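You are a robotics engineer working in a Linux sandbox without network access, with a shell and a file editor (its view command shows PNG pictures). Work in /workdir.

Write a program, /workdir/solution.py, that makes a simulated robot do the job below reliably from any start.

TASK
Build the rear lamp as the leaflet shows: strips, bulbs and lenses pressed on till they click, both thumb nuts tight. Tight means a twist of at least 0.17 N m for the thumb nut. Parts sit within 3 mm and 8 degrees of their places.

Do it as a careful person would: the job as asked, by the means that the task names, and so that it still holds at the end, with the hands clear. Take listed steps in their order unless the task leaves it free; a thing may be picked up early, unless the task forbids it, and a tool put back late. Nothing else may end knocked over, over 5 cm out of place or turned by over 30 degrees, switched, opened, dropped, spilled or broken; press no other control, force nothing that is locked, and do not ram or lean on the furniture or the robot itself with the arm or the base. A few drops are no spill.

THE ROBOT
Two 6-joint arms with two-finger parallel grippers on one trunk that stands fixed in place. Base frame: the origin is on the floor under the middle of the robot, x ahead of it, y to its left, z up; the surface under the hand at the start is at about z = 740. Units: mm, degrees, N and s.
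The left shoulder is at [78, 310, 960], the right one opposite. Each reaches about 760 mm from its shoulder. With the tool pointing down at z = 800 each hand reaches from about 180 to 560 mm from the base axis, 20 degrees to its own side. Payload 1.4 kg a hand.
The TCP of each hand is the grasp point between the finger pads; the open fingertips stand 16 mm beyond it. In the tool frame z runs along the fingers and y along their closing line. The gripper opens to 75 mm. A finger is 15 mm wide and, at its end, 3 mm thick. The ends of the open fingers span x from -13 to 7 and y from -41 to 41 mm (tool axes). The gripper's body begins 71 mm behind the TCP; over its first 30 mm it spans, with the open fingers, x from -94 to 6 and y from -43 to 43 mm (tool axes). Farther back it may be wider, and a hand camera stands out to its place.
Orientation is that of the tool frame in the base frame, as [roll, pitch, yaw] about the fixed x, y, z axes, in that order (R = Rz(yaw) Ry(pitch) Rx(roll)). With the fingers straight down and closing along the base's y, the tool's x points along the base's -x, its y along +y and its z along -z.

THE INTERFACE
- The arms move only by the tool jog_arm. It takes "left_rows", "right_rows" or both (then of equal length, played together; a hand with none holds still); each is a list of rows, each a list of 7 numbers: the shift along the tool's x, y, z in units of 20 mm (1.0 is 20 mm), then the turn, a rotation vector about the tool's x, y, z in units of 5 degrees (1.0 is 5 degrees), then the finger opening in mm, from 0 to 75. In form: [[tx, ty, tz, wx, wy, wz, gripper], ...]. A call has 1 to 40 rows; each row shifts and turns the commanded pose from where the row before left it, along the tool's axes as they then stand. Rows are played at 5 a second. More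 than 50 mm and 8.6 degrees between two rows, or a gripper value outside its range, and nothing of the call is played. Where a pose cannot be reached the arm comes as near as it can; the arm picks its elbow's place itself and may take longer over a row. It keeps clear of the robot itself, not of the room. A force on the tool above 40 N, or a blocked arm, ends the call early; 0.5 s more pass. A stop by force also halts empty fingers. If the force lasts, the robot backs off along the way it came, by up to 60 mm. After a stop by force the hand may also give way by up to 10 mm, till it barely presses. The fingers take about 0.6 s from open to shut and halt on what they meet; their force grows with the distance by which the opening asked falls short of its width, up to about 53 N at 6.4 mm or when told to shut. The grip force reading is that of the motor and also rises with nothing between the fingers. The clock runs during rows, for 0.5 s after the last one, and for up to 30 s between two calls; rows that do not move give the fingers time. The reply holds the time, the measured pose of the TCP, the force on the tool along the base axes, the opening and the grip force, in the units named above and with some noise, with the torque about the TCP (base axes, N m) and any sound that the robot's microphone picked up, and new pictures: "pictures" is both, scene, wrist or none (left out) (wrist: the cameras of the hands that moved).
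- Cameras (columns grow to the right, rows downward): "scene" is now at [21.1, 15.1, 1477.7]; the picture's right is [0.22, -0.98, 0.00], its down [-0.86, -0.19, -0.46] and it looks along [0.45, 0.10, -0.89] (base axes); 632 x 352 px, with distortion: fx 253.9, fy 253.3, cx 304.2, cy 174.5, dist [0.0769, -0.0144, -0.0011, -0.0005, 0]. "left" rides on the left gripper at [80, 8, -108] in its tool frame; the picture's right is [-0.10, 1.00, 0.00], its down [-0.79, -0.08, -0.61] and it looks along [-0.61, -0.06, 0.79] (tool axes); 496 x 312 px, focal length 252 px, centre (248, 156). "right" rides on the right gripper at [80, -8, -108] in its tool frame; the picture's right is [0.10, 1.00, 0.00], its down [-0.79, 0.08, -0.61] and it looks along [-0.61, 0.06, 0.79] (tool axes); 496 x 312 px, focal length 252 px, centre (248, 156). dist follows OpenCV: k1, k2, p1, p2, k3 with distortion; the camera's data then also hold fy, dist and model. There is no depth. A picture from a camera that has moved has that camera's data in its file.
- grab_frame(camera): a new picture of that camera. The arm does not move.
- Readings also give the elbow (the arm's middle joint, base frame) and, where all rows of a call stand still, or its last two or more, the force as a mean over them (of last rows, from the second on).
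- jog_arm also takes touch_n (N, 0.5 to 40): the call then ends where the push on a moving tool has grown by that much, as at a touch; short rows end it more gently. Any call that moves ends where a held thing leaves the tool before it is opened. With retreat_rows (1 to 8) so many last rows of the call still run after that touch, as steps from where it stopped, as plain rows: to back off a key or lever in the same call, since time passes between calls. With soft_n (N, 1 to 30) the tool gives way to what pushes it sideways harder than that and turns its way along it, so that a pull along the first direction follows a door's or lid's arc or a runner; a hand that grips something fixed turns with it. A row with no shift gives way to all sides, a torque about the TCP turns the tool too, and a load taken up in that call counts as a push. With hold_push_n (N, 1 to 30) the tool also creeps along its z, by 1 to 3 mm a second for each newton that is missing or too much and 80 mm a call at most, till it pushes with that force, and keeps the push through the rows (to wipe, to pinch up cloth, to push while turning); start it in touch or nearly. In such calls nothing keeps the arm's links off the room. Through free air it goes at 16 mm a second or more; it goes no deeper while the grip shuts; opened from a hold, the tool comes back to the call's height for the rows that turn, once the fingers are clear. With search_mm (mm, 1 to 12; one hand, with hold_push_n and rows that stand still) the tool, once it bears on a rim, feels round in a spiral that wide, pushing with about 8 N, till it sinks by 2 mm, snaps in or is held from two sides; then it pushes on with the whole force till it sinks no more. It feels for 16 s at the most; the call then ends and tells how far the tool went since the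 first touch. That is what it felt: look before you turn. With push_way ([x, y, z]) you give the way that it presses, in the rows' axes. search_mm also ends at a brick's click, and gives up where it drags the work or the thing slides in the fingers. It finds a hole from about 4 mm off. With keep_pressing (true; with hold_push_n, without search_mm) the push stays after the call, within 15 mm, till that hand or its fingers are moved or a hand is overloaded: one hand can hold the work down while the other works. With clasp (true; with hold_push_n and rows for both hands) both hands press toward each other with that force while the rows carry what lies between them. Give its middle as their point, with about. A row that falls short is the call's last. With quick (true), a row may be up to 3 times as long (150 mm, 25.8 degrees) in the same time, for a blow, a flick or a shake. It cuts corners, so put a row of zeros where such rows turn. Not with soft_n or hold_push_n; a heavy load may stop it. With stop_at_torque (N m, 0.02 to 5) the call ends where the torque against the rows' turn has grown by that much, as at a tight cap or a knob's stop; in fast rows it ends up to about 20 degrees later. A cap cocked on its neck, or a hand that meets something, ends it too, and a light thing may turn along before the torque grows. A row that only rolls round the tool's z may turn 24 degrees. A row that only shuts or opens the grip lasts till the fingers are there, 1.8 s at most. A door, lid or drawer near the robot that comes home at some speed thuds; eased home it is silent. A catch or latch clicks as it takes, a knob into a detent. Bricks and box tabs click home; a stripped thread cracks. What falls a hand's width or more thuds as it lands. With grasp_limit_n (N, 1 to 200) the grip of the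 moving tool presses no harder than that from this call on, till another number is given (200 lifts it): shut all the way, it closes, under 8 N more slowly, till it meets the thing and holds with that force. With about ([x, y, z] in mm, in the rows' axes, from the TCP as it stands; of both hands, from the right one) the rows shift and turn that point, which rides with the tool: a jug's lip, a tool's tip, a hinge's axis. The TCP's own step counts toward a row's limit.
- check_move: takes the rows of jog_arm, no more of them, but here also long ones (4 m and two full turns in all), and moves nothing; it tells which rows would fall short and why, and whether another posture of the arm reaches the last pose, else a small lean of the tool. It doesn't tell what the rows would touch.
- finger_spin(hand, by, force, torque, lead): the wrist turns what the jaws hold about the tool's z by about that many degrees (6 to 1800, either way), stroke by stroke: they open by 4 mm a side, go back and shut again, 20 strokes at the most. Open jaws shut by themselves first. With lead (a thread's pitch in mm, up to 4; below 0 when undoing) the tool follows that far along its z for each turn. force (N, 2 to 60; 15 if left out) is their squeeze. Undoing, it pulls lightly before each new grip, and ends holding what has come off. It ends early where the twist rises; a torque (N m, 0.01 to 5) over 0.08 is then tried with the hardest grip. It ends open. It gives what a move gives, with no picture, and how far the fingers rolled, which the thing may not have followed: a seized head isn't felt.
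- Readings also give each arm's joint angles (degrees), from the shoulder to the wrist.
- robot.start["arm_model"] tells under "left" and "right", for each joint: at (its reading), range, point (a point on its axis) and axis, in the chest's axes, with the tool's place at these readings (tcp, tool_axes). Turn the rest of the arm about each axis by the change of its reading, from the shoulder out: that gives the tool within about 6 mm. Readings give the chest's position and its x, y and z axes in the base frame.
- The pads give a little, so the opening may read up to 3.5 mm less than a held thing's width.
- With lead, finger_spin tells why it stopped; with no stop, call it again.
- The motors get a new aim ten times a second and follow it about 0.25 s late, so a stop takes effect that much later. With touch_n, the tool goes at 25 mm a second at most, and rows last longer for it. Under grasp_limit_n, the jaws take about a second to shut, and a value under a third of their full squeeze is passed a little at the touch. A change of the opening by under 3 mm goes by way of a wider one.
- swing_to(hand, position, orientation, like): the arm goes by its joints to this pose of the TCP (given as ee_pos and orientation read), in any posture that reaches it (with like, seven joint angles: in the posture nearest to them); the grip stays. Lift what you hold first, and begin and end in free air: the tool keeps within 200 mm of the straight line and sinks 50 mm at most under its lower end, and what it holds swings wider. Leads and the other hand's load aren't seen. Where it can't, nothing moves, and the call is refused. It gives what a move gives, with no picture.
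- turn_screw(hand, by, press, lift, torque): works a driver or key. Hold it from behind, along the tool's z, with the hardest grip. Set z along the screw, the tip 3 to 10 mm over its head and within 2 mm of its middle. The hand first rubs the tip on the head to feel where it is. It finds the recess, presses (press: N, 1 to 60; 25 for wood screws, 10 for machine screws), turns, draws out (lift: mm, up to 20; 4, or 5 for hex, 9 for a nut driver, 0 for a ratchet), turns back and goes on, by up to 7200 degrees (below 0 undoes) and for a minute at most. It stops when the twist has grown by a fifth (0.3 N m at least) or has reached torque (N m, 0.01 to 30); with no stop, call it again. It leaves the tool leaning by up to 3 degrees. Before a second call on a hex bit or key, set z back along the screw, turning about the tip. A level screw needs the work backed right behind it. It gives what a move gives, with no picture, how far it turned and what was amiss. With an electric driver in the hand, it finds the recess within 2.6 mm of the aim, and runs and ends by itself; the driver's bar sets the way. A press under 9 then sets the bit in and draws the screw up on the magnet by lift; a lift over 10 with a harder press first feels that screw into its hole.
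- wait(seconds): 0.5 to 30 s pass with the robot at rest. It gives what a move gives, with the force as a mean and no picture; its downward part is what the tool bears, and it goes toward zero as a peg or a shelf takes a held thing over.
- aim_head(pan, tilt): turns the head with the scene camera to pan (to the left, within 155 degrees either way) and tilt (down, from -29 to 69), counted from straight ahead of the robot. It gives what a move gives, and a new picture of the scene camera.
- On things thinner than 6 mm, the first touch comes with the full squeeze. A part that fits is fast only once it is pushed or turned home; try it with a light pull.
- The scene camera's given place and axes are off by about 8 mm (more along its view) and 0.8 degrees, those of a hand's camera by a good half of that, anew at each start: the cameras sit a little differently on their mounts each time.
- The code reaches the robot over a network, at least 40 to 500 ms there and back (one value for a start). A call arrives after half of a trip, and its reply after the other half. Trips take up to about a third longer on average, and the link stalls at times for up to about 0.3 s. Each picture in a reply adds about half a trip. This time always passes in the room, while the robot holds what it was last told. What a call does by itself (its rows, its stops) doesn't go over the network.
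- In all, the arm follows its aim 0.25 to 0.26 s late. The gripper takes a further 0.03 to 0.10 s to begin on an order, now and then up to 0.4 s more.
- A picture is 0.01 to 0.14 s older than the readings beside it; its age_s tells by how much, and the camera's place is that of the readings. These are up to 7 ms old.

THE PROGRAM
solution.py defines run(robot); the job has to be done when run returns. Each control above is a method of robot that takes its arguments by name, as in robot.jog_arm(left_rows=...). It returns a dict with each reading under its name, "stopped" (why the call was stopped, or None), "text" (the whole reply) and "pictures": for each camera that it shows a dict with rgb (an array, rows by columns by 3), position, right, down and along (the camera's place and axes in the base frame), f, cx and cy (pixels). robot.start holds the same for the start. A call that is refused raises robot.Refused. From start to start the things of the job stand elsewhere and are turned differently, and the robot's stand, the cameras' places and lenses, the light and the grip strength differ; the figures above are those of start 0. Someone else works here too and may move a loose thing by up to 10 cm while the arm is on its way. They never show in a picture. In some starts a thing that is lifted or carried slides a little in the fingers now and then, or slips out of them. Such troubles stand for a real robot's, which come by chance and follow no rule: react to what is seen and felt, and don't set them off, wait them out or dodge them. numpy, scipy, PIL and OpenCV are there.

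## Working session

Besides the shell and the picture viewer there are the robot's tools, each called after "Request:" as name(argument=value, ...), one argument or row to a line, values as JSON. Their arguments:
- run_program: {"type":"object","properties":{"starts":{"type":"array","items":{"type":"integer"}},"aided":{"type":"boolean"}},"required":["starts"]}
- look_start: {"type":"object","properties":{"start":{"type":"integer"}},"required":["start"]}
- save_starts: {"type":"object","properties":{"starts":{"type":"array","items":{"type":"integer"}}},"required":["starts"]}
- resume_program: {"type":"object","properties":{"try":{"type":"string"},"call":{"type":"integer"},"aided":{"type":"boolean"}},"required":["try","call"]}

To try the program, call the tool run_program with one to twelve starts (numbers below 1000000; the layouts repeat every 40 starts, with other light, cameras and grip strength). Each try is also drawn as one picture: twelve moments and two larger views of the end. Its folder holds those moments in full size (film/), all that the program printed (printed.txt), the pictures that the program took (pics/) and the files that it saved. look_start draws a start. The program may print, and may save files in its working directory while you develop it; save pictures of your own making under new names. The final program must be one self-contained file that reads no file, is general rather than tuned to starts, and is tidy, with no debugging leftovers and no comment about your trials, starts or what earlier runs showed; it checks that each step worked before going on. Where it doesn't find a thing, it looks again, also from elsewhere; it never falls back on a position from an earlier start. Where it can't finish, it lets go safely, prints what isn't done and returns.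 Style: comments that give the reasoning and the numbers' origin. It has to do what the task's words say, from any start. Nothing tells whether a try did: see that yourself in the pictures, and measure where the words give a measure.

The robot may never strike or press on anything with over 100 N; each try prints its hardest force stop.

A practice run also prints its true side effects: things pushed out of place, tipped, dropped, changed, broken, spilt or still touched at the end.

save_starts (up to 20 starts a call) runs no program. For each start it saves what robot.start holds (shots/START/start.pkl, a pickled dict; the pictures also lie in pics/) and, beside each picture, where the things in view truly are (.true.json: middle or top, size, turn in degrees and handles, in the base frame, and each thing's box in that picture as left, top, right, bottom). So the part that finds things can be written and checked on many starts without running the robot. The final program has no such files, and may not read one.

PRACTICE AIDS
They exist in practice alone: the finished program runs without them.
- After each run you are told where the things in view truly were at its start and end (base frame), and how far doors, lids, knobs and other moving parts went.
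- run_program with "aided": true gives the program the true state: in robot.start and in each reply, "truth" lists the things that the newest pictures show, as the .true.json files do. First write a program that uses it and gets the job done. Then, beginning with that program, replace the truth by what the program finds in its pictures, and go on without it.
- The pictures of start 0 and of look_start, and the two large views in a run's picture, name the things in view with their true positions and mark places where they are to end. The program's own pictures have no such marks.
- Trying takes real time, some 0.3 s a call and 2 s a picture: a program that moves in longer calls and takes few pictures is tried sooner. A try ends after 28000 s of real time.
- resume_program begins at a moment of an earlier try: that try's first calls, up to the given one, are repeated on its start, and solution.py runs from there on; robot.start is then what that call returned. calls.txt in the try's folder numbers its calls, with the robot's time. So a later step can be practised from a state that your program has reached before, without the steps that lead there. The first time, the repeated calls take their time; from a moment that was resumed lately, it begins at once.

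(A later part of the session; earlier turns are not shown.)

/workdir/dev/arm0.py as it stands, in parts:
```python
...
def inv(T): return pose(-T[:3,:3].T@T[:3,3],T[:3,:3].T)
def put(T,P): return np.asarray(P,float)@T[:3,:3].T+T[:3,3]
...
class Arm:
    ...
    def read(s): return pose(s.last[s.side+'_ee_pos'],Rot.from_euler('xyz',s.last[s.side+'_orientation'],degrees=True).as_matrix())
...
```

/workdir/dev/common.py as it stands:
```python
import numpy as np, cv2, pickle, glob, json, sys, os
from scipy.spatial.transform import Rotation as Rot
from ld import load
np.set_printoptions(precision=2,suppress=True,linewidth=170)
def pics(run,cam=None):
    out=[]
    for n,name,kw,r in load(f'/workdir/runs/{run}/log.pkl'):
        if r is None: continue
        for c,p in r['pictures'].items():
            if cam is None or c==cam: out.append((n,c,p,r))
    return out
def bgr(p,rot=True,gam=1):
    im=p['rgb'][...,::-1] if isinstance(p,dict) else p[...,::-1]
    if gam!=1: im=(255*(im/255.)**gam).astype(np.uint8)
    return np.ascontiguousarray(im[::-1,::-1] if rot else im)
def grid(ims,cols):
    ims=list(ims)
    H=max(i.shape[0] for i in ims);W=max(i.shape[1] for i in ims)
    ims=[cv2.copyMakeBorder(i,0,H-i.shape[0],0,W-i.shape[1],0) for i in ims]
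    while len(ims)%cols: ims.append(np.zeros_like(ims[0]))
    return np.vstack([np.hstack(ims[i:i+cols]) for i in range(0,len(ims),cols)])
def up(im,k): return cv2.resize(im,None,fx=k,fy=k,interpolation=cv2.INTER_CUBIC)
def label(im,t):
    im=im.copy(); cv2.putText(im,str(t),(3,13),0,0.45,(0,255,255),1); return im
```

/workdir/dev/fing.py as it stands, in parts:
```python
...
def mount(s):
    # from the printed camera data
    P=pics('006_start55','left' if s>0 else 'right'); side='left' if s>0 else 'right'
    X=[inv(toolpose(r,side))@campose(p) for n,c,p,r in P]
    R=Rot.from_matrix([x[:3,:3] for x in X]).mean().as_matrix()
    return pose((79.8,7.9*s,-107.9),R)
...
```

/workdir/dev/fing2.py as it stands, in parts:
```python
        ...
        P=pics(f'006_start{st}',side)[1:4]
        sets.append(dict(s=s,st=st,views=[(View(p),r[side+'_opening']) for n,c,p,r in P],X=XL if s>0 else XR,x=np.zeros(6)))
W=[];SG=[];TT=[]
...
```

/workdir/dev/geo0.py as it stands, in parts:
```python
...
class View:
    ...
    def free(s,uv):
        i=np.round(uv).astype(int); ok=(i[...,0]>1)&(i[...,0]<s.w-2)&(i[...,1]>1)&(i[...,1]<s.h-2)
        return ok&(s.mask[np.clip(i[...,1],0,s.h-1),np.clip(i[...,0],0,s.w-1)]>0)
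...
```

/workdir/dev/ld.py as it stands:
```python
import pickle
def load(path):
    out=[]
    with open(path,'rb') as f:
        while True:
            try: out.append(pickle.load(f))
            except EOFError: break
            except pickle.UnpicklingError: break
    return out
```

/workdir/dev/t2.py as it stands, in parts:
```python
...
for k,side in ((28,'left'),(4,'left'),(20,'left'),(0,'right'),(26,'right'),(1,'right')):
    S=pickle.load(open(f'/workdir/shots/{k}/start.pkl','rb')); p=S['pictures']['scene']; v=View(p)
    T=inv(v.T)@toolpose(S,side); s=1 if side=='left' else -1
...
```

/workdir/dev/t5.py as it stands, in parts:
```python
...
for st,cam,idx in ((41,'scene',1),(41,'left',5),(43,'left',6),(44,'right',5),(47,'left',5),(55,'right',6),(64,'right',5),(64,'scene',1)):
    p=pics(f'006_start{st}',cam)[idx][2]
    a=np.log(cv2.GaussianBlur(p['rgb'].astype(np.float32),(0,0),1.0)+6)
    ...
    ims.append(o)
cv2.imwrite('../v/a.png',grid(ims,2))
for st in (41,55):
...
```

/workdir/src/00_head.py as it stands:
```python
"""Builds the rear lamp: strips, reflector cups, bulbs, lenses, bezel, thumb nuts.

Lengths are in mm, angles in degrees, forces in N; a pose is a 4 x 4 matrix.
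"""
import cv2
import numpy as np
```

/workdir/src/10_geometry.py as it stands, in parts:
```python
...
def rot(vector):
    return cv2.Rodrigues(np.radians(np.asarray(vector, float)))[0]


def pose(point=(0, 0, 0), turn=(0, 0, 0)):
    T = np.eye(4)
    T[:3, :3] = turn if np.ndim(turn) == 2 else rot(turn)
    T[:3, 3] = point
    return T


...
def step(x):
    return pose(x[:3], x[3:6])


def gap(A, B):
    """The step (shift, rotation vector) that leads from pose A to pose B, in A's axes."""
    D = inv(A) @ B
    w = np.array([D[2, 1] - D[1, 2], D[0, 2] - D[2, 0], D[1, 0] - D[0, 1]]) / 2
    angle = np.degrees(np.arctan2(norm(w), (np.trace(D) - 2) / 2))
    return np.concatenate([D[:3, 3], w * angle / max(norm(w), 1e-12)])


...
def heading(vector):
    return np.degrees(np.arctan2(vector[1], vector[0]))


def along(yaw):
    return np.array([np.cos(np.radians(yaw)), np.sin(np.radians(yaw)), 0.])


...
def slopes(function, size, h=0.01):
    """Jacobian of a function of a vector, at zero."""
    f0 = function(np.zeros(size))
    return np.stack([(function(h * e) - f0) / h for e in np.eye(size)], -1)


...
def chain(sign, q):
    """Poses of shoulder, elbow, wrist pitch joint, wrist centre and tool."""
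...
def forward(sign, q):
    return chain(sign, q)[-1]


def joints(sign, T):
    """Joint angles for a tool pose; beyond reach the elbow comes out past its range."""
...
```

View /workdir/v/a.png

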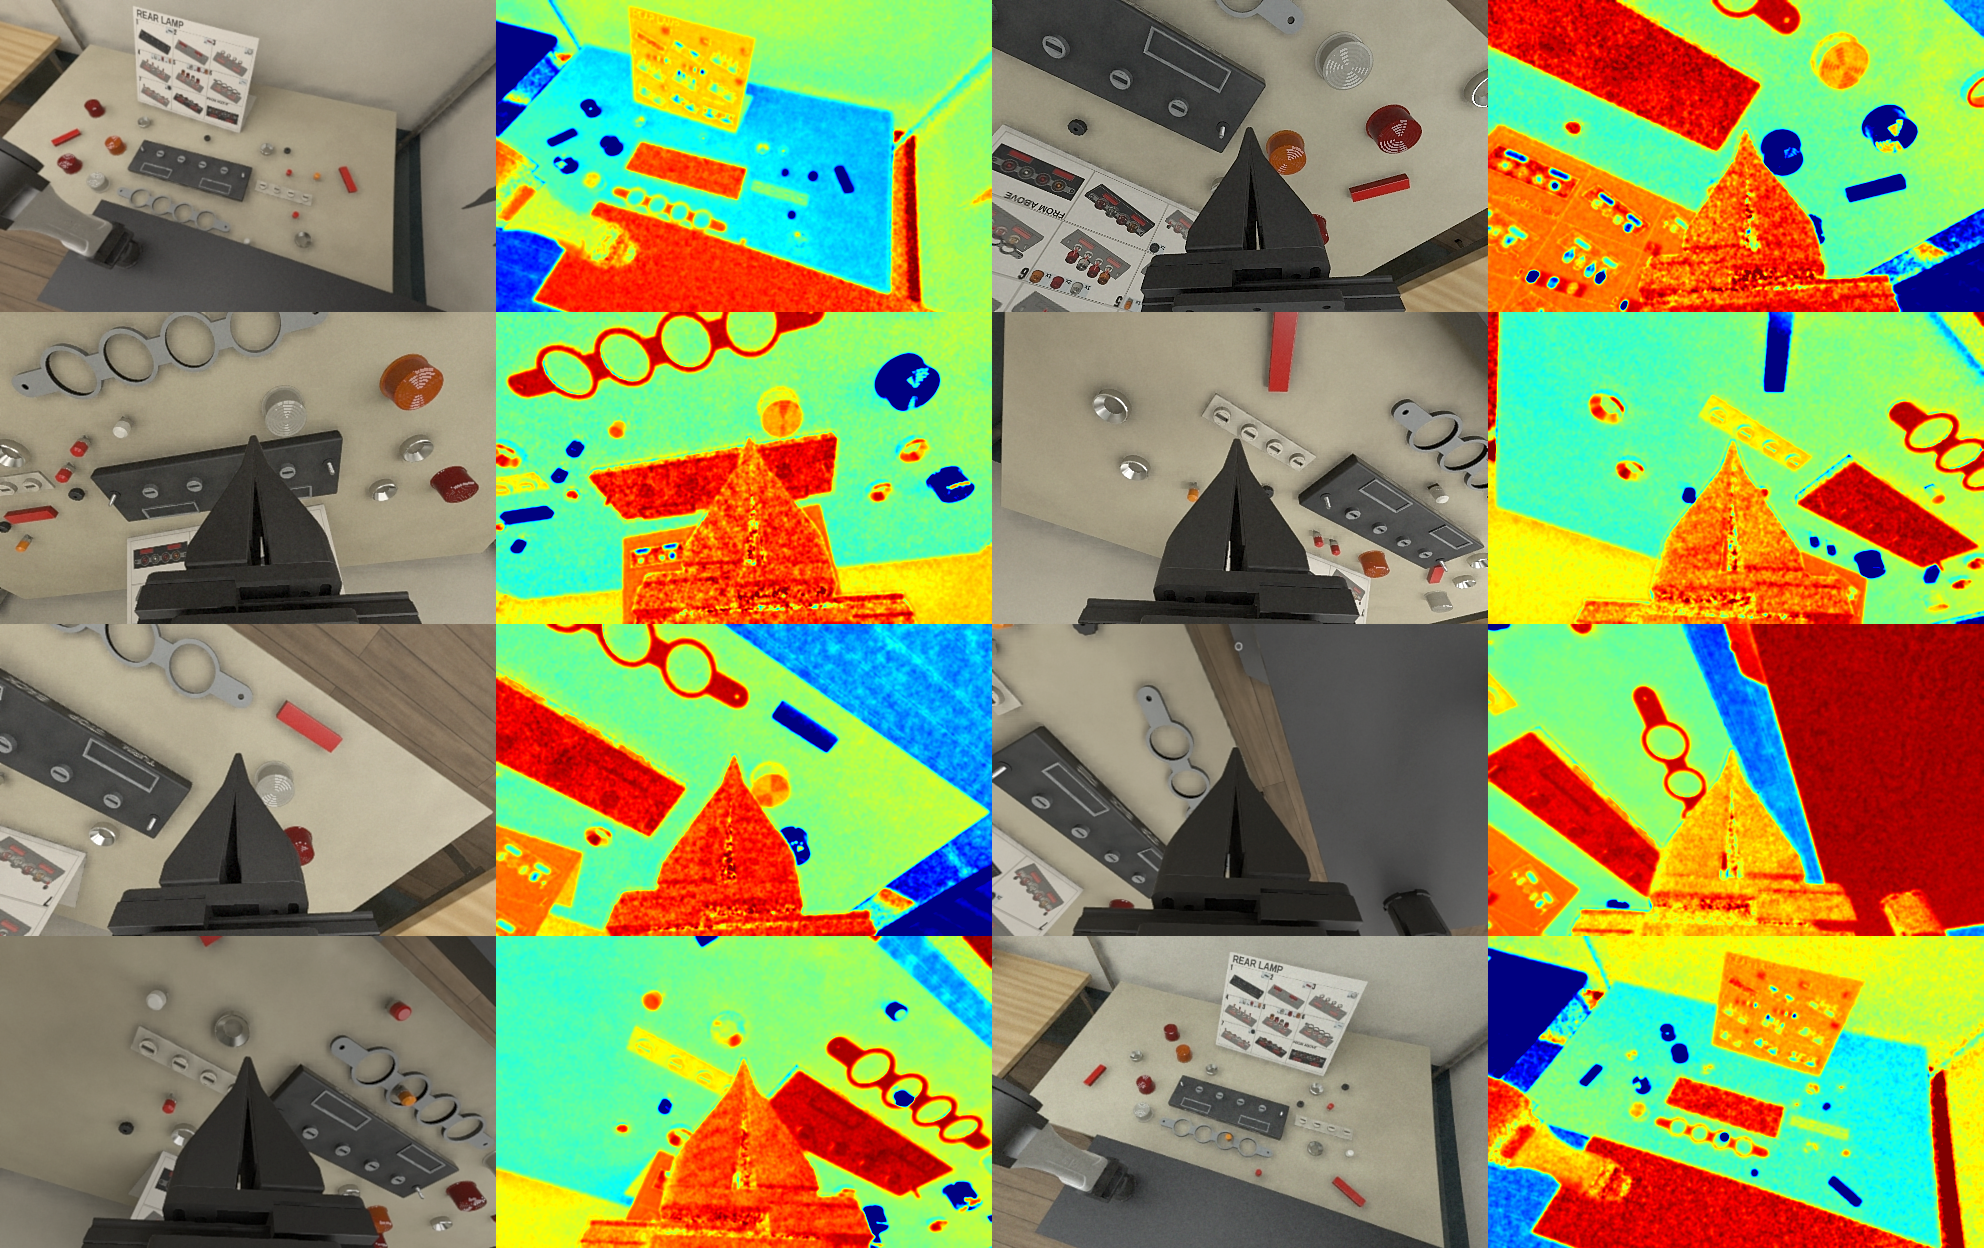

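```bash
cd /workdir/src; cat > 20_shapes.py <<'E'

# ---------------------------------------------------------------- shapes
# All sizes were measured in pictures of the hand cameras. A part's origin is the middle
# of its underside.

# Which way the colour changes from outside an edge to inside it (red, green, blue).
ANY, REDDER = (0, 0, 0), (.77, -.45, -.45)
LIGHTER, DARKER = (.58, .58, .58), (-.58, -.58, -.58)


def circle(r, z, count=16, at=(0, 0), start=0., stop=360.):
    a = np.radians(start + (np.arange(count) + .5) * (stop - start) / count)
    return np.c_[at[0] + r * np.cos(a), at[1] + r * np.sin(a), np.full(count, float(z))]


def grid(xs, ys, zs):
    return np.array(np.meshgrid(xs, ys, zs), float).reshape(3, -1).T


class Shape:
    """What a camera sees of a thing.

    An edge is a row of: point, the normals of the two faces that meet there, the change
    of colour across it, and whether it also shows while both faces are in view.
    """

    def __init__(self):
        self.edges = np.zeros((0, 13))
        self.lumps = []     # convex point sets; they hide what lies behind them
        self.drums = []     # (radius, bottom, top) about the z axis: hide the thing's own edges
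        self.probes = []    # (points, {tint: weight}): colours expected in and around it

    def add(self, points, first, second, change, crease=False):
        columns = [np.broadcast_to(c, (len(points), 3)) for c in (points, first, second, change)]
        self.edges = np.vstack([self.edges, np.c_[(*columns, np.full(len(points), crease))]])

    def turned(self, profile, change, at=(0, 0), count=32, creases=(), sides=()):
        """A body of revolution; the profile's (radius, z) run with the material on the left."""
        profile = np.array(profile, float)
        d = np.diff(profile, axis=0)
        normals = np.c_[d[:, 1], -d[:, 0]] / norm(d, axis=1)[:, None]
        for i in range(1, len(profile) - 1):
            first, second = (circle(*n, count) for n in normals[i - 1:i + 1])
            self.add(circle(*profile[i], count, at), first, second, change, i in creases)
        for i in sides:     # a round wall shows its outline on one of many lines
            facets = circle(*normals[i], 72)
            lines = max(2, round(norm(d[i]) / 4))
            for share in (np.arange(lines) + .5) / lines:
                self.add(circle(*(profile[i] + share * d[i]), 72, at, 2.5, 362.5),
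                         facets, np.roll(facets, -1, 0), change)

    def boxed(self, half, profile, change, at=(0, 0), spacing=4., trim=2.):
        """A rectangular body; the profile's (offset from the rectangle, z) run upwards."""
        profile = np.array(profile, float)
        d = np.diff(profile, axis=0)
        normals = np.c_[d[:, 1], -d[:, 0]] / norm(d, axis=1)[:, None]
        for side in range(4):
            out, run = along(90 * side), along(90 * side + 90)
            length = half[1 - side % 2] - trim
            row = np.linspace(-length, length, int(2 * length / spacing) + 2)[:, None] * run
            for i in range(1, len(profile) - 1):
                middle = out * (half[side % 2] + profile[i, 0]) + (*at, profile[i, 1])
                first, second = (out * n[0] + UP * n[1] for n in normals[i - 1:i + 1])
                self.add(middle + row, first, second, change)

    def keep(self, test):
        self.edges = self.edges[test(*self.edges[:, :3].T)]

    def visible(self, eye):
        """The edges that make an outline as seen from this point."""
        edges = self.edges
        ray = eye - edges[:, :3]
        first, second = (ray * edges[:, 3:6]).sum(1), (ray * edges[:, 6:9]).sum(1)
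        edges = edges[(first * second < 0) | ((edges[:, 12] > 0) & (first > 0) & (second > 0))]
        for radius, bottom, top in self.drums:
            point, ray = edges[:, :3], eye - edges[:, :3]
            enter, leave = (np.maximum(z - point[:, 2], 0) / ray[:, 2] for z in (bottom, top))
            nearest = -(point[:, :2] * ray[:, :2]).sum(1) / (ray[:, :2] ** 2).sum(1)
            passes = point[:, :2] + np.clip(nearest, enter, leave)[:, None] * ray[:, :2]
            edges = edges[(norm(passes, axis=1) > radius - .3) | (point[:, 2] > top - .1)]
        return edges

E
cat > 30_vision.py <<'E'

# ---------------------------------------------------------------- pictures

def ramp(x, low, high):
    return np.clip((x - low) / (high - low), 0, 1)


def blur(image, sigma):
    return cv2.GaussianBlur(image, (0, 0), sigma)


class View:
    """One picture. free marks the pixels that show something else than the gripper."""

    def __init__(self, picture):
        self.rgb = picture["rgb"].astype(np.float32)
        self.focal = np.array([picture["f"], picture.get("fy", picture["f"])])
        self.centre = np.array([picture["cx"], picture["cy"]]) - .5
        self.distortion = picture.get("dist")
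        self.free = np.ones(self.rgb.shape[:2], np.uint8)
        smooth = blur(self.rgb, .8)
        self.slope = [cv2.Scharr(smooth, cv2.CV_32F, *d) / 32 for d in ((1, 0), (0, 1))]
        self.tints = {}

    def pixels(self, points):
        u = points[..., :2] / np.maximum(points[..., 2:], 1.)
        if self.distortion is not None:
            k1, k2, p1, p2, k3 = self.distortion
            x, y = u[..., 0], u[..., 1]
            r = np.minimum(x * x + y * y, 3)
            k = 1 + r * (k1 + r * (k2 + r * k3))
            u = np.stack([x * k + 2 * p1 * x * y + p2 * (r + 2 * x * x),
                          y * k + p1 * (r + 2 * y * y) + 2 * p2 * x * y], -1)
        return u * self.focal + self.centre

    @staticmethod
    def sample(image, pixels):
        """The image's values at an array of pixels; zero outside of it."""
        flat = np.clip(pixels.reshape(-1, 2), -9, 9999).astype(np.float32)
        padded = np.resize(flat, (len(flat) // 1024 + 1, 1024, 2))
        values = cv2.remap(image, padded, None, cv2.INTER_LINEAR)
        return values.reshape(-1, *image.shape[2:])[:len(flat)].reshape(pixels.shape[:-1] + image.shape[2:])

    def paint(self, mask, lumps, value, grow):
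        """Draws convex point sets, given in the camera's frame."""
        for lump in lumps:
            if lump[:, 2].min() > 10:
                hull = cv2.convexHull(np.round(self.pixels(lump)).astype(np.int32))
                cv2.fillConvexPoly(mask, hull, value)
                cv2.polylines(mask, [hull], True, value, 2 * grow + 1)

    def find_tints(self, bare, tone):
        """Rates each pixel for each colour class, against the bare table around it.

        bare marks where the table may show; tone is the table's (red, blue) over green, as
        logarithms. Ratios of colours don't change in shadows, and the local table colour
        takes out the camera's colour cast. Returns the tone as found in this picture.
        """
        log = np.log(blur(self.rgb, .8) + 6)
        look = np.dstack([log[..., 0] - log[..., 1], log[..., 2] - log[..., 1], log.mean(2)])
        for reach in (.1, .06, .04):
            table = bare & (norm(look[..., :2] - tone, axis=2) < reach) & (look[..., 2] > 3.9)
            if table.sum() > 1500:
                tone = np.median(look[table][:, :2], 0)
        level = np.median(look[table][:, 2]) if table.sum() > 1500 else 4.8
        sums = np.dstack([look * table[..., None], table]).astype(np.float32)
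        sums = cv2.resize(blur(cv2.resize(sums, None, fx=.25, fy=.25, interpolation=cv2.INTER_AREA), 4),
                          table.shape[::-1]) + 1e-3 * np.array([*tone, level, 1], np.float32)
        red, blue, light = np.moveaxis(look - sums[..., :3] / sums[..., 3:], 2, 0)
        coloured = ramp(red, .2, .45)
        yellow = ramp(-blue / np.maximum(red, .1), .35, .65)
        grey = ramp(blue - .3 * red, .025, .085) * (1 - coloured)
        dark = ramp(-light, .45, .8)
        odd = np.maximum(ramp(np.hypot(red, blue), .03, .09), ramp(abs(light), .12, .35))
        self.tints = {"red": coloured * (1 - yellow), "orange": coloured * yellow,
                      "dark": grey * dark, "white": grey * (1 - dark), "grey": grey, "table": 1 - odd}
        return tone

    def outline(self, shape, M, free):
        """A shape's edges in view at pose M in the camera's frame: edges, pixels, outward normals."""
        edges = shape.visible(inv(M)[:3, 3])
        points = put(M, edges[:, :3])
        at = self.pixels(points)
        tangent = np.cross(edges[:, 3:6], edges[:, 6:9])
        run = self.pixels(points + .1 * tangent @ M[:3, :3].T) - at
        out = self.pixels(points + .1 * (edges[:, 3:6] + edges[:, 6:9]) @ M[:3, :3].T) - at
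        normals = run[:, ::-1] * (1, -1) / (norm(run, axis=1)[:, None] + 1e-12)
        normals *= np.sign((normals * out).sum(1))[:, None]
        seen = (self.sample(free, at) > 0) & (points[:, 2] > 30)
        return edges[seen], at[seen], normals[seen]

    def nearest_edges(self, at, normals, change, reach, least=1.2):
        """Looks along each normal for an edge of the picture: its distance, and whether there is one."""
        steps = np.arange(-reach, reach + .01, .5)
        line = at[:, None] + steps[:, None] * normals[:, None]
        gx, gy = (self.sample(s, line) for s in self.slope)
        nx, ny = normals[:, 0, None, None], normals[:, 1, None, None]
        across, askew = gx * nx + gy * ny, gx * ny - gy * nx
        known = change.any(1)[:, None]
        strength = np.where(known, -(across * change[:, None]).sum(2), norm(across, axis=2))
        strength -= .5 * np.where(known, abs((askew * change[:, None]).sum(2)), norm(askew, axis=2))
        before, middle, after = strength[:, :-2], strength[:, 1:-1], strength[:, 2:]
        peak = (middle > before) & (middle >= after) & (middle > least * 1.73)
        best = (peak * np.sqrt(abs(middle)) * np.exp(-.5 * (steps[1:-1] / reach) ** 2)).argmax(1)
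        pick = np.arange(len(at)), best
        fine = .25 * (before - after)[pick] / np.minimum((before - 2 * middle + after)[pick], -1e-6)
        return steps[1:-1][best] + fine, peak[pick]

    def fit(self, shape, M, prior, free, reaches=(5, 3, 2, 2), worth=20):
        """Moves a shape from pose M till its outline lies on the picture's edges.

        prior is the covariance of that step. Neighbouring edge points err alike, so all
        together count for no more than worth points of 0.3 px each, and a seventh unknown
        lets the whole outline swell or shrink, as blur and sharpening make it do.
        Returns the step, its covariance, the share of the outline found, and its length.
        """
        x = np.zeros(7)
        stiffness = np.diag(np.full(7, 1 / .25 ** 2))
        stiffness[:6, :6] = np.linalg.inv(prior)
        for reach in reaches:
            now = M @ step(x)
            edges, at, normals = self.outline(shape, now, free)
            if len(edges) < 8:
                return np.zeros(6), prior, 0., 0
            distance, found = self.nearest_edges(at, normals, edges[:, 9:12], reach)
            J = slopes(lambda d: (self.pixels(put(now @ step(d), edges[:, :3])) * normals).sum(1), 6)
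            J = np.c_[J, np.ones(len(J))]
            wanted = distance + J[:, :6] @ x[:6]
            for _ in range(4):
                miss = wanted - J @ x
                weight = found / (1 + (3.5 * miss / reach) ** 2) ** 2 / .3 ** 2 * min(1, worth / len(J))
                H = stiffness + J.T @ (J * weight[:, None])
                x = np.linalg.solve(H, J.T @ (weight * wanted))
        share = np.mean(found & (abs(wanted - J @ x) < .8))
        return x[:6], np.linalg.inv(H)[:6, :6], share, len(J)

    def match(self, shape, camera, places, yaws, free):
        """How well the colours fit a shape standing at each of many places (1 at best).

        Without yaws the shape is round, and its x axis is turned towards the camera.
        """
        if yaws is None:
            yaws = heading((camera[:3, 3] - places).T)
        c, s = np.cos(np.radians(yaws))[:, None], np.sin(np.radians(yaws))[:, None]
        score, shown = 0., 1.
        for points, weights in shape.probes:
            x, y, z = points.T
            world = np.stack([c * x - s * y, s * x + c * y, z + 0 * c], -1) + places[:, None]
            at = self.pixels(put(inv(camera), world))
            seen = self.sample(free, at) > 0
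            value = self.sample(sum(w * self.tints[t] for t, w in weights.items()), at)
            score = score + (value * seen).sum(1) / np.maximum(seen.sum(1), .4 * len(points))
            shown = np.minimum(shown, seen.mean(1))
        return score * (shown > .15)

E
```

```text
(no output)
```

```bash
cd /workdir/dev; cat > t6.py <<'E'
from common import *
exec(open('../src/00_head.py').read()+open('../src/10_geometry.py').read())
V,M=pickle.load(open('fing1.pkl','rb'))
def nominal(s):
    right,down,al=np.array([-0.10*s,1,0]),np.array([-0.79,-0.08*s,-0.61]),np.array([-0.61,-0.06*s,0.79])
    return np.c_[right,down,al]
D=[]
for st,s,X in M:
    N=pose((80,8*s,-108),(-28.4,-31.41,91.75) if s>0 else (-30.51,-27.76,81.09))
    d=gap(np.eye(4),X@inv(N)); dp=X[:3,3]-N[:3,3]; print(st,s,dp,d[3:]); D.append(np.r_[dp*(1,s,1),d[3:]*(s,1,s)])
print(np.mean(D,0),np.std(D,0)); print(V.round(1).tolist())
for s in (1,-1):
    R=rot((0,0,5.71*s))@rot((0,-37.6,0))@rot((0,0,90)); print(R.T, gap(pose(turn=R),pose(turn=(-28.4,-31.41,91.75) if s>0 else (-30.51,-27.76,81.09))))
E
OMP_NUM_THREADS=1 python3 t6.py
```

```text
55 1 [ 0.39 -2.66  1.9 ] [-0.06  0.41  0.3 ]
55 -1 [-3.77  1.91  1.07] [-0.66  0.34  0.1 ]
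41 1 [ 3.03 -4.28 -3.79] [ 0.41 -0.05  0.2 ]
41 -1 [ 2.12  2.88 -1.29] [0.05 0.45 0.08]
43 1 [-2.12 -5.01  0.86] [-0.53 -0.17 -0.32]
43 -1 [-2.86 -2.66 -1.06] [-0.09 -0.08 -0.65]
44 1 [ 3.34  1.38 -9.54] [-0.32 -0.04 -0.14]
44 -1 [-0.49  2.26  1.68] [-0.17 -0.23  0.23]
47 1 [1.48 5.03 1.05] [ 0.08 -0.45 -0.34]
47 -1 [-2.14 -2.05 -4.62] [ 0.11 -0.08  0.5 ]
64 1 [ 0.74  0.19 -2.68] [-0.29 -0.09  0.12]
64 -1 [-5.06  1.    2.54] [-0.09 -0.2   0.  ]
[-0.44 -0.73 -1.16  0.01 -0.02 -0.04] [2.62 2.9  3.37 0.31 0.26 0.3 ]
[[-23.8, -24.8, -62.4], [6.3, -24.7, -62.5], [6.3, -24.7, -54.6], [6.3, -7.1, -12.9], [5.9, -2.3, 15.0], [5.3, 0.1, 15.1], [-4.8, 0.2, 14.8], [-17.3, 0.2, 1.0], [-46.8, -1.8, -31.3], [-48.9, 2.5, -33.6], [-18.4, 0.4, -0.1], [-4.9, 0.5, 15.0], [5.5, 0.5, 14.4], [6.0, 2.9, 15.2], [6.0, 7.8, -12.7], [6.2, 22.8, -48.9], [4.5, 24.8, -52.9], [4.0, 25.1, -69.3]]
[[-0.1   1.    0.  ]
 [-0.79 -0.08 -0.61]
 [-0.61 -0.06  0.79]] [ 0.    0.    0.   -0.15  0.02 -0.12]
[[ 0.1   1.    0.  ]
 [-0.79  0.08 -0.61]
 [-0.61  0.06  0.79]] [ 0.    0.    0.   -0.13 -0.13  0.06]
```

```bash
cd /workdir/src; cat > 25_parts.py <<'E'

TABLE = 740.            # given with the task; the filter absorbs what it is off by
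DECK = 22.5             # top of the housing above the table
SOCKETS = [(u, 17.6) for u in (-111, -37, 37, 111)]     # in the housing's frame, TURN to FOG
FRAMES = [(u, -41.2) for u in (-100, 100)]
STUDS = [(u, 17.6) for u in (-175, 175)]
LIGHTS = ["orange", "red", "white", "red"]              # the leaflet's colours, TURN to FOG


def surround(r, bottom, top, margin):
    """Points just outside the outline of an upright cylinder whose x axis faces the camera."""
    return np.vstack([circle(r + margin, top, 8, start=80, stop=280),
                      circle(r + margin, bottom, 8, start=-100, stop=100)])


def drum(r, bottom, top, at=(0, 0)):
    return np.vstack([circle(r, bottom, 16, at), circle(r, top, 16, at)])


def rim(half, z, count=10):
    """Points along a rectangle."""
    return np.vstack([grid(np.linspace(-half[0], half[0], count), (-half[1], half[1]), [z]),
                      grid((-half[0], half[0]), np.linspace(-half[1], half[1], count // 2), [z])])


def bulb_shape(colour):
    shape = Shape()
    shape.turned([(0, 15.5), (9, 15.5), (9, 30), (5.5, 34), (0, 34)],
                 ANY if colour == "white" else REDDER, count=24, sides=[1, 2])
    shape.lumps = [drum(9, 2, 34)]
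    shape.probes = [(np.vstack([circle(5.5, z, 6) for z in (20, 26, 31)]), {colour: 1}),
                    (surround(9, 12, 33, 4), {colour: -1})]
    return shape


def lens_shape(colour):
    shape = Shape()
    shape.turned([(0, 0), (28.5, 0), (28.5, 2.5), (26, 2.5), (26, 37.5), (23.5, 40), (0, 40)],
                 ANY if colour == "white" else REDDER, count=48, sides=[3])
    shape.drums = [(26, 0, 37.5)]
    shape.lumps = [np.vstack([circle(28.5, 0), circle(27, 40)])]
    shape.probes = [(np.vstack([circle(21, 38, 12), circle(10, 38, 4), circle(22, 8, 8)]), {colour: 1}),
                    (surround(27, 0, 39, 6), {colour: -1})]
    return shape


def cup_shape():
    shape = Shape()
    shape.turned([(13, 0), (21.5, 0), (21.5, 15), (19.5, 15), (13, 2), (13, 0)], ANY, count=40,
                 creases=[2], sides=[1])
    shape.lumps = [drum(21.5, 0, 15)]
    shape.probes = [(np.vstack([circle(19.5, 14, 14), circle(16, 8, 10, start=70, stop=290)]),
                     {"table": -.6, "white": .4}),
                    (surround(21.5, -3, 15, 6), {"table": .6, "white": -.4})]
    return shape


def nut_shape():
    shape = Shape()
    shape.turned([(0, 6.5), (11.1, 6.5), (11.1, 15), (0, 15)], DARKER, count=24, sides=[1])
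    shape.lumps = [drum(11.5, 0, 15)]
    shape.probes = [(np.vstack([circle(8, 14, 8), circle(8, 8, 8)]), {"dark": 1}),
                    (surround(11.5, 4, 15, 4), {"dark": -1})]
    return shape


def strip_shape():
    shape = Shape()
    shape.boxed((45, 12), [(-1, 0), (0, 0), (0, 14), (-1, 14)], REDDER)
    for x, y in grid((-1, 1), (-1, 1), [0])[:, :2]:
        shape.add(grid([45 * x], [12 * y], (3, 7, 11)), (x, 0, 0), (0, y, 0), REDDER)
    shape.lumps = [grid((-45, 45), (-12, 12), (0, 14))]
    shape.probes = [(rim((41, 8), 7), {"red": 1}), (rim((55, 22), 7), {"red": -1})]
    return shape


def bezel_shape():
    shape = Shape()
    for u, _ in SOCKETS:
        shape.turned([(28, 0), (31.5, 0), (31.5, 9), (28, 9)], ANY, (u, 0), 40)
    shape.keep(lambda x, y, z: abs(y) > 17)
    for u, _ in SOCKETS:
        shape.turned([(30, 9), (27, 9), (27, 0), (30, 0)], ANY, (u, 0), 40, creases=[1])
    shape.lumps = [drum(31.5, 0, 9, (u, 0)) for u, _ in SOCKETS] + [grid((-188, 188), (-13, 13), (0, 9))]
    solid = [circle(29.3, 7, 8, (u, 0)) for u, _ in SOCKETS] + [
        grid((-165, -150, -74, 0, 74, 150, 165), (-7, 7), [7])]
    clear = [circle(14, 4, 4, (u, 0)) for u, _ in SOCKETS] + [
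        grid((-165, -74, 0, 74, 165), (-30, 30), [4]), grid((-200, 200), (-5, 5), [4])]
    shape.probes = [(np.vstack(solid), {"grey": 1}), (np.vstack(clear), {"grey": -1})]
    return shape


def housing_shape():
    shape = Shape()
    shape.boxed((195, 62), [(-9, 0), (0, 0), (0, DECK - 2.5), (-2.5, DECK), (-9, DECK)], DARKER,
                spacing=7, trim=8)
    for at in SOCKETS:
        shape.turned([(0, DECK), (11.9, DECK), (11.9, DECK + 9), (10.3, DECK + 10.6), (0, DECK + 10.6)],
                     LIGHTER, at)
    for at in FRAMES:
        shape.boxed((48.3, 15.5), [(-1, DECK), (0, DECK), (0, DECK + 3.3), (-1, DECK + 3.3)], LIGHTER, at)
    shape.lumps = [grid((-195, 195), (-62, 62), (0, DECK))]
    shape.probes = [(rim((186, 54), DECK - 3, 20), {"dark": .8}),
                    (rim((212, 80), DECK / 2, 20), {"dark": -.8}),
                    (np.vstack([circle(7, DECK + 8, 4, at) for at in SOCKETS]), {"white": .2})]
    return shape


def rack_shape():
    shape = Shape()
    shape.boxed((75, 17), [(-1, 0), (0, 0), (0, 5), (-1, 5)], ANY)
    shape.lumps = [grid((-75, 75), (-17, 17), (0, 10))]
    shape.probes = [(rim((70, 12), 5, 14), {"white": 1}), (rim((85, 27), 2, 14), {"white": -1})]
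    return shape


SHAPES = {("cup", None): cup_shape(), ("nut", None): nut_shape(), ("strip", None): strip_shape(),
          ("bezel", None): bezel_shape(), ("housing", None): housing_shape(), ("rack", None): rack_shape(),
          **{("bulb", c): bulb_shape(c) for c in LIGHTS}, **{("lens", c): lens_shape(c) for c in LIGHTS}}
ROUND = ("bulb", "lens", "cup", "nut")

# A finger's outline as the hand camera sees it, in the tool's frame: x, thickness, z.
FINGER = np.array([(6.7, 24.9, -53.3), (6.7, 7.4, -11.9), (6.5, 2.6, 16), (5.9, .1, 15.8),
                   (-4.4, .1, 15.9), (-17.3, .1, 1.5), (-47, 2.1, -31)])


def finger_shape(opening, eye):
    shape = Shape()
    for side in (-1, 1):
        corners = (FINGER + (0, opening / 2, 0)) * (1, side, 1)
        for a, b in zip(corners, corners[1:]):
            count = int(np.clip(norm(b - a) / 3, 2, 12))
            out = side * np.cross(b - a, eye - a)
            sight = np.cross(out, b - a)
            out, sight = out / norm(out), sight / norm(sight)
            shape.add(a + (np.arange(count)[:, None] + .5) / count * (b - a), out + sight, out - sight, DARKER)
        base = grid((-60, 7), (side * opening / 2, side * (opening / 2 + 26)), [-72])
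        shape.lumps += [corners[1:], np.vstack([corners[[0, 1, 5, 6]], base])]
    shape.lumps.append(grid((-94, 8), (-78, 78), (-66, -80)))
    return shape

E
cat > 40_filter.py <<'E'

# ---------------------------------------------------------------- what is where
# The arms' readings are off by degrees, and the cameras sit askew. One Kalman filter holds
# these errors together with the poses of all things, so that every look at a thing also
# calibrates the arm that looks.

class Filter:
    def __init__(self):
        self.P = np.zeros((0, 0))
        self.owners = []

    def add(self, owner, sigmas):
        """Takes up unknowns; the owner's nudge() gets their corrections."""
        owner.slots = len(self.P) + np.arange(len(sigmas))
        self.owners.append(owner)
        self.P = np.pad(self.P, (0, len(sigmas)))
        self.fade(owner.slots, sigmas)

    def fade(self, slots, sigmas, keep=0.):
        """Forgets what is known about some unknowns, but for the share to keep."""
        keep = np.broadcast_to(keep, len(slots))
        self.P[slots] *= keep[:, None]
        self.P[:, slots] *= keep
        self.P[slots, slots] += np.square(sigmas) * (1 - keep ** 2)

    def spread(self, slots, A):
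        return A @ self.P[np.ix_(slots, slots)] @ A.T

    def update(self, slots, A, prior, x, posterior):
        """A fit has narrowed the quantity A @ unknowns from (0, prior) to (x, posterior)."""
        gain = self.P[:, slots] @ A.T @ np.linalg.inv(prior)
        self.P -= gain @ (prior - posterior) @ gain.T
        self.P = (self.P + self.P.T) / 2
        change = gain @ x
        for owner in self.owners:
            owner.nudge(change[owner.slots])


class Thing:
    def __init__(self, kind, colour, T):
        self.kind, self.colour, self.T = kind, colour, T
        self.shape = SHAPES[kind, colour]

    def nudge(self, change):
        self.T = self.T @ step(change)

    def __str__(self):
        return f"{self.colour} {self.kind}" if self.colour else self.kind


class Head:
    """The scene camera. The task gives its error as about 8 mm and 0.8 degrees."""
    SIGMAS = [6, 6, 10, .6, .6, .6]

    def __init__(self):
        self.name = "scene"
        self.error = np.zeros(6)
        self.tone = np.array([.05, -.17])

    def nudge(self, change):
        self.error += change

    def camera(self, view, change=0.):
        return view.given @ step(self.error + change)


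class Hand:
    """An arm's errors and its camera."""
    # Joint offsets; sag of shoulder, elbow and wrist; offset of the tool; play of the joints.
    PLAY = [.05, .08, .08, .2, .25, .3]
    SIGMAS = [1.5, 1.5, 1.5, 2.5, 2.5, 3.5] + [.5, .5, .5] + [.8, .8, .8, .3, .3, .3] + PLAY

    def __init__(self, name):
        self.name = name
        self.sign = 1 if name == "left" else -1
        self.error = np.zeros(len(self.SIGMAS))
        self.tone = np.array([.05, -.18])
        # The camera's place and axes as the task gives them.
        self.mount = pose((80, 8 * self.sign, -108),
                          rot((0, 0, 5.7 * self.sign)) @ rot((0, -37.6, 0)) @ rot((0, 0, 90)))

    def nudge(self, change):
        self.error += change

    def levers(self, q):
        """How far the hand stands out from shoulder, elbow and wrist, in arm's lengths."""
        frames = chain(self.sign, q)
        hand = put(frames[3], (0, 0, -60))
        return np.array([(hand - f[:3, 3]) @ along(-self.sign * q[0]) for f in frames[:3]]) / 400

    def bias(self, levers, error):
        return error[:6] + error[15:] + np.r_[0, error[6:9] * levers, 0, 0]

    def true(self, q, change=0., levers=None):
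        """Where the tool truly is at these joint readings."""
        error = self.error + change
        levers = self.levers(q) if levers is None else levers
        return forward(self.sign, q + self.bias(levers, error)) @ step(error[9:15])

    def aim(self, T):
        """The joint readings at which the tool truly is at T."""
        q = joints(self.sign, T @ inv(step(self.error[9:15])))
        return q - self.bias(self.levers(q), self.error)

    def camera(self, view, change=0.):
        return self.true(view.joints, change, view.levers) @ self.mount

    def find_mount(self, views):
        """Finds the camera's place on the gripper from the fingers' outline at several openings."""
        M = inv(self.mount)
        shapes = [finger_shape(view.opening, self.mount[:3, 3]) for view in views]
        whole = np.pad(np.ones(np.subtract(views[0].free.shape, 4), np.uint8), 2)
        for reaches in ((30, 20, 12, 8), (8, 5, 3), (3, 2, 2)):
            spread, shares = np.diag(np.square([4.5, 4.5, 4.5, .4, .4, .4])), []
            M[:3, :3] = self.mount[:3, :3].T if reaches[0] > 3 else M[:3, :3]
            for view, shape in zip(views, shapes):
                x, after, share, _ = view.fit(shape, M, spread, whole, reaches, 30, 6)
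                M, spread = M @ step(x), after if reaches[0] < 30 else spread
                shares.append(share)
        return inv(M), min(shares)

E
python3 - <<'E'
import re
s=open('/workdir/src/30_vision.py').read()
s=s.replace("reaches=(5, 3, 2, 2), worth=20):","reaches=(5, 3, 2, 2), worth=20, least=1.2):").replace("self.nearest_edges(at, normals, edges[:, 9:12], reach)","self.nearest_edges(at, normals, edges[:, 9:12], reach, least)").replace("change, reach, least=1.2):","change, reach, least):")
s=s.replace("""        self.distortion = picture.get("dist")
""","""        self.distortion = picture.get("dist")
        axes = np.linalg.svd(np.c_[picture["right"], picture["down"], picture["along"]])
        self.given = pose(picture["position"], axes[0] @ axes[2])
""")
open('/workdir/src/30_vision.py','w').write(s)
E
cd ../dev; cat > sol.py <<'E'
# loads the source parts as one namespace
import glob as _g
for _f in sorted(_g.glob('/workdir/src/[0-9]*.py')): exec(compile(open(_f).read(),_f,'exec'))
from common import pics,bgr,up,label,load,pickle,json,sys,os,glob
from common import grid as montage
def readpose(r,side):
    a=r[side+'_orientation']; return pose(r[side+'_ee_pos'],rot((0,0,a[2]))@rot((0,a[1],0))@rot((a[0],0,0)))
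def canvas(view,k=2,gam=.7): return up(bgr(view.rgb.astype(np.uint8),False,gam),k)
def dots(im,u,k=2,col=(0,255,0),r=12):
    for p in np.clip(u,-50,2000): cv2.circle(im,tuple(np.round(((p+.5)*k-.5)*16).astype(int).tolist()),r,col,-1,cv2.LINE_AA,4)
    return im
E
cat > t7.py <<'E'
from sol import *
V,M=pickle.load(open('fing1.pkl','rb')); ims=[]
for st,s,X in M:
    side='left' if s>0 else 'right'; h=Hand(side); vs=[]
    for n,c,p,r in pics(f'006_start{st}',side)[1:4]:
        v=View(p); v.opening=r[side+'_opening']; vs.append(v)
    m,sh=h.find_mount(vs); print(st,s,m[:3,3]-X[:3,3],gap(X,m)[3:],gap(h.mount,m)[3:],round(sh,2))
    if st==44:
      for v in vs[::2]:
        sh=finger_shape(v.opening,m[:3,3]); v.paint(v.free,[put(inv(m),l) for l in sh.lumps],0,2)
        im=canvas(v,1.5); im[up(v.free,1.5)==0,2]+=60
        ims.append(dots(im,v.outline(sh,inv(m),np.ones_like(v.free))[1],1.5))
cv2.imwrite('../v/a.png',montage(ims,2))
E
OMP_NUM_THREADS=1 python3 t7.py
```

```text
55 1 [ 0.34 -0.29  1.16] [-0.02 -0.   -0.06] [ 0.25 -0.15  0.07] 0.97
55 -1 [0.36 0.2  1.07] [0.01 0.05 0.06] [0.16 0.42 0.61] 0.95
41 1 [ 0.54 -0.33  0.9 ] [ 0.01 -0.   -0.07] [-0.22 -0.43 -0.28] 0.95
41 -1 [0.55 0.42 0.94] [ 0.01 -0.02  0.11] [ 0.33 -0.19  0.23] 0.72
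43 1 [ 0.33 -0.29  1.18] [ 0.04 -0.01 -0.05] [-0.23  0.64 -0.08] 0.95
43 -1 [0.42 0.26 1.1 ] [0.05 0.03 0.06] [-0.17  0.38 -0.35] 0.98
44 1 [ 0.31 -0.21  1.16] [ 0.01 -0.05 -0.04] [-0.15  0.31 -0.06] 0.93
44 -1 [0.48 0.25 1.  ] [-0.01  0.03  0.05] [-0.38 -0.12  0.38] 0.98
47 1 [ 0.4  -0.23  1.  ] [-0.   -0.04 -0.03] [-0.61  0.15 -0.44] 0.95
47 -1 [0.41 0.23 0.93] [0.02 0.04 0.04] [-0.17 -0.48  0.42] 0.97
64 1 [ 0.29 -0.39  1.17] [ 0.06  0.02 -0.06] [-0.14  0.2   0.1 ] 0.95
64 -1 [0.35 0.33 1.24] [-0.   -0.    0.06] [-0.34 -0.07  0.16] 0.98
```

View /workdir/v/a.png

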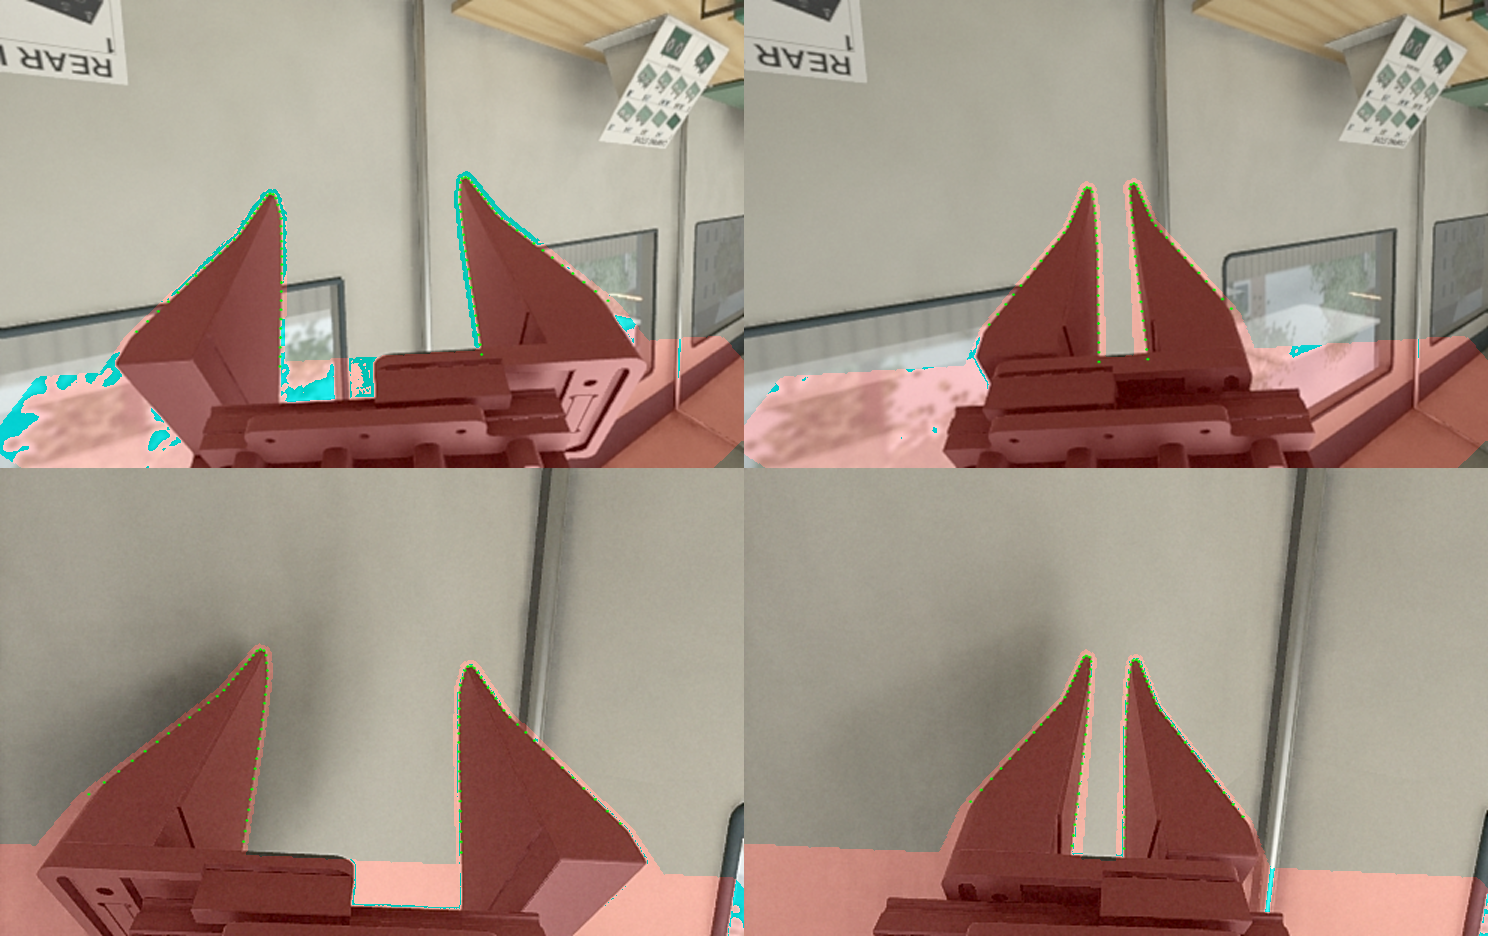

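```bash
cd /workdir/dev; sed -i 's/grid((-94, 8), (-78, 78), (-66, -80))/grid((-94, 8), (-78, 78), (-63, -80))/' ../src/25_parts.py; cat > t8.py <<'E'
from sol import *
ims=[]
P=[pics(f'006_start{st}','scene')[1][2] for st in (41,43,44,47,55,64)]+[pickle.load(open(f'/workdir/shots/{k}/start.pkl','rb'))['pictures']['scene'] for k in (28,10)]
for p in P:
    v=View(p); C=v.given
    bare=np.zeros_like(v.free); v.paint(bare,[put(inv(C),grid((200,550),(-100,600),[TABLE]))],1,0)
    t0=v.find_tints(bare>0,np.array([.05,-.17])); 
    log=np.log(blur(v.rgb,.8)+6); d=np.hypot(log[...,0]-log[...,1]-t0[0],log[...,2]-log[...,1]-t0[1])
    t=v.find_tints(v.free>0,t0); print(t0,t)
    x,y=np.meshgrid(np.arange(1100,-300,-4.),np.arange(1200,-700,-4.),indexing='ij')
    u=v.pixels(put(inv(C),np.dstack([x,y,0*x+TABLE])))
    a=v.sample(v.rgb,u)[...,::-1].astype(np.uint8)
    b=(255*np.dstack([v.sample(v.tints['white'],u),v.sample(v.tints['table'],u)*.6,v.sample((d<.04).astype(np.float32),u)])).astype(np.uint8)
    ims+=[a,b]
cv2.imwrite('../v/a.png',montage(ims,4))
E
OMP_NUM_THREADS=1 python3 t8.py
```

```text
[ 0.07 -0.19] [ 0.06 -0.14]
[ 0.06 -0.16] [ 0.05 -0.12]
[ 0.04 -0.17] [ 0.03 -0.12]
[ 0.06 -0.17] [ 0.05 -0.13]
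[ 0.04 -0.17] [ 0.04 -0.18]
[ 0.02 -0.16] [ 0.01 -0.11]
[ 0.09 -0.21] [ 0.07 -0.15]
[ 0.09 -0.2 ] [ 0.08 -0.15]
```

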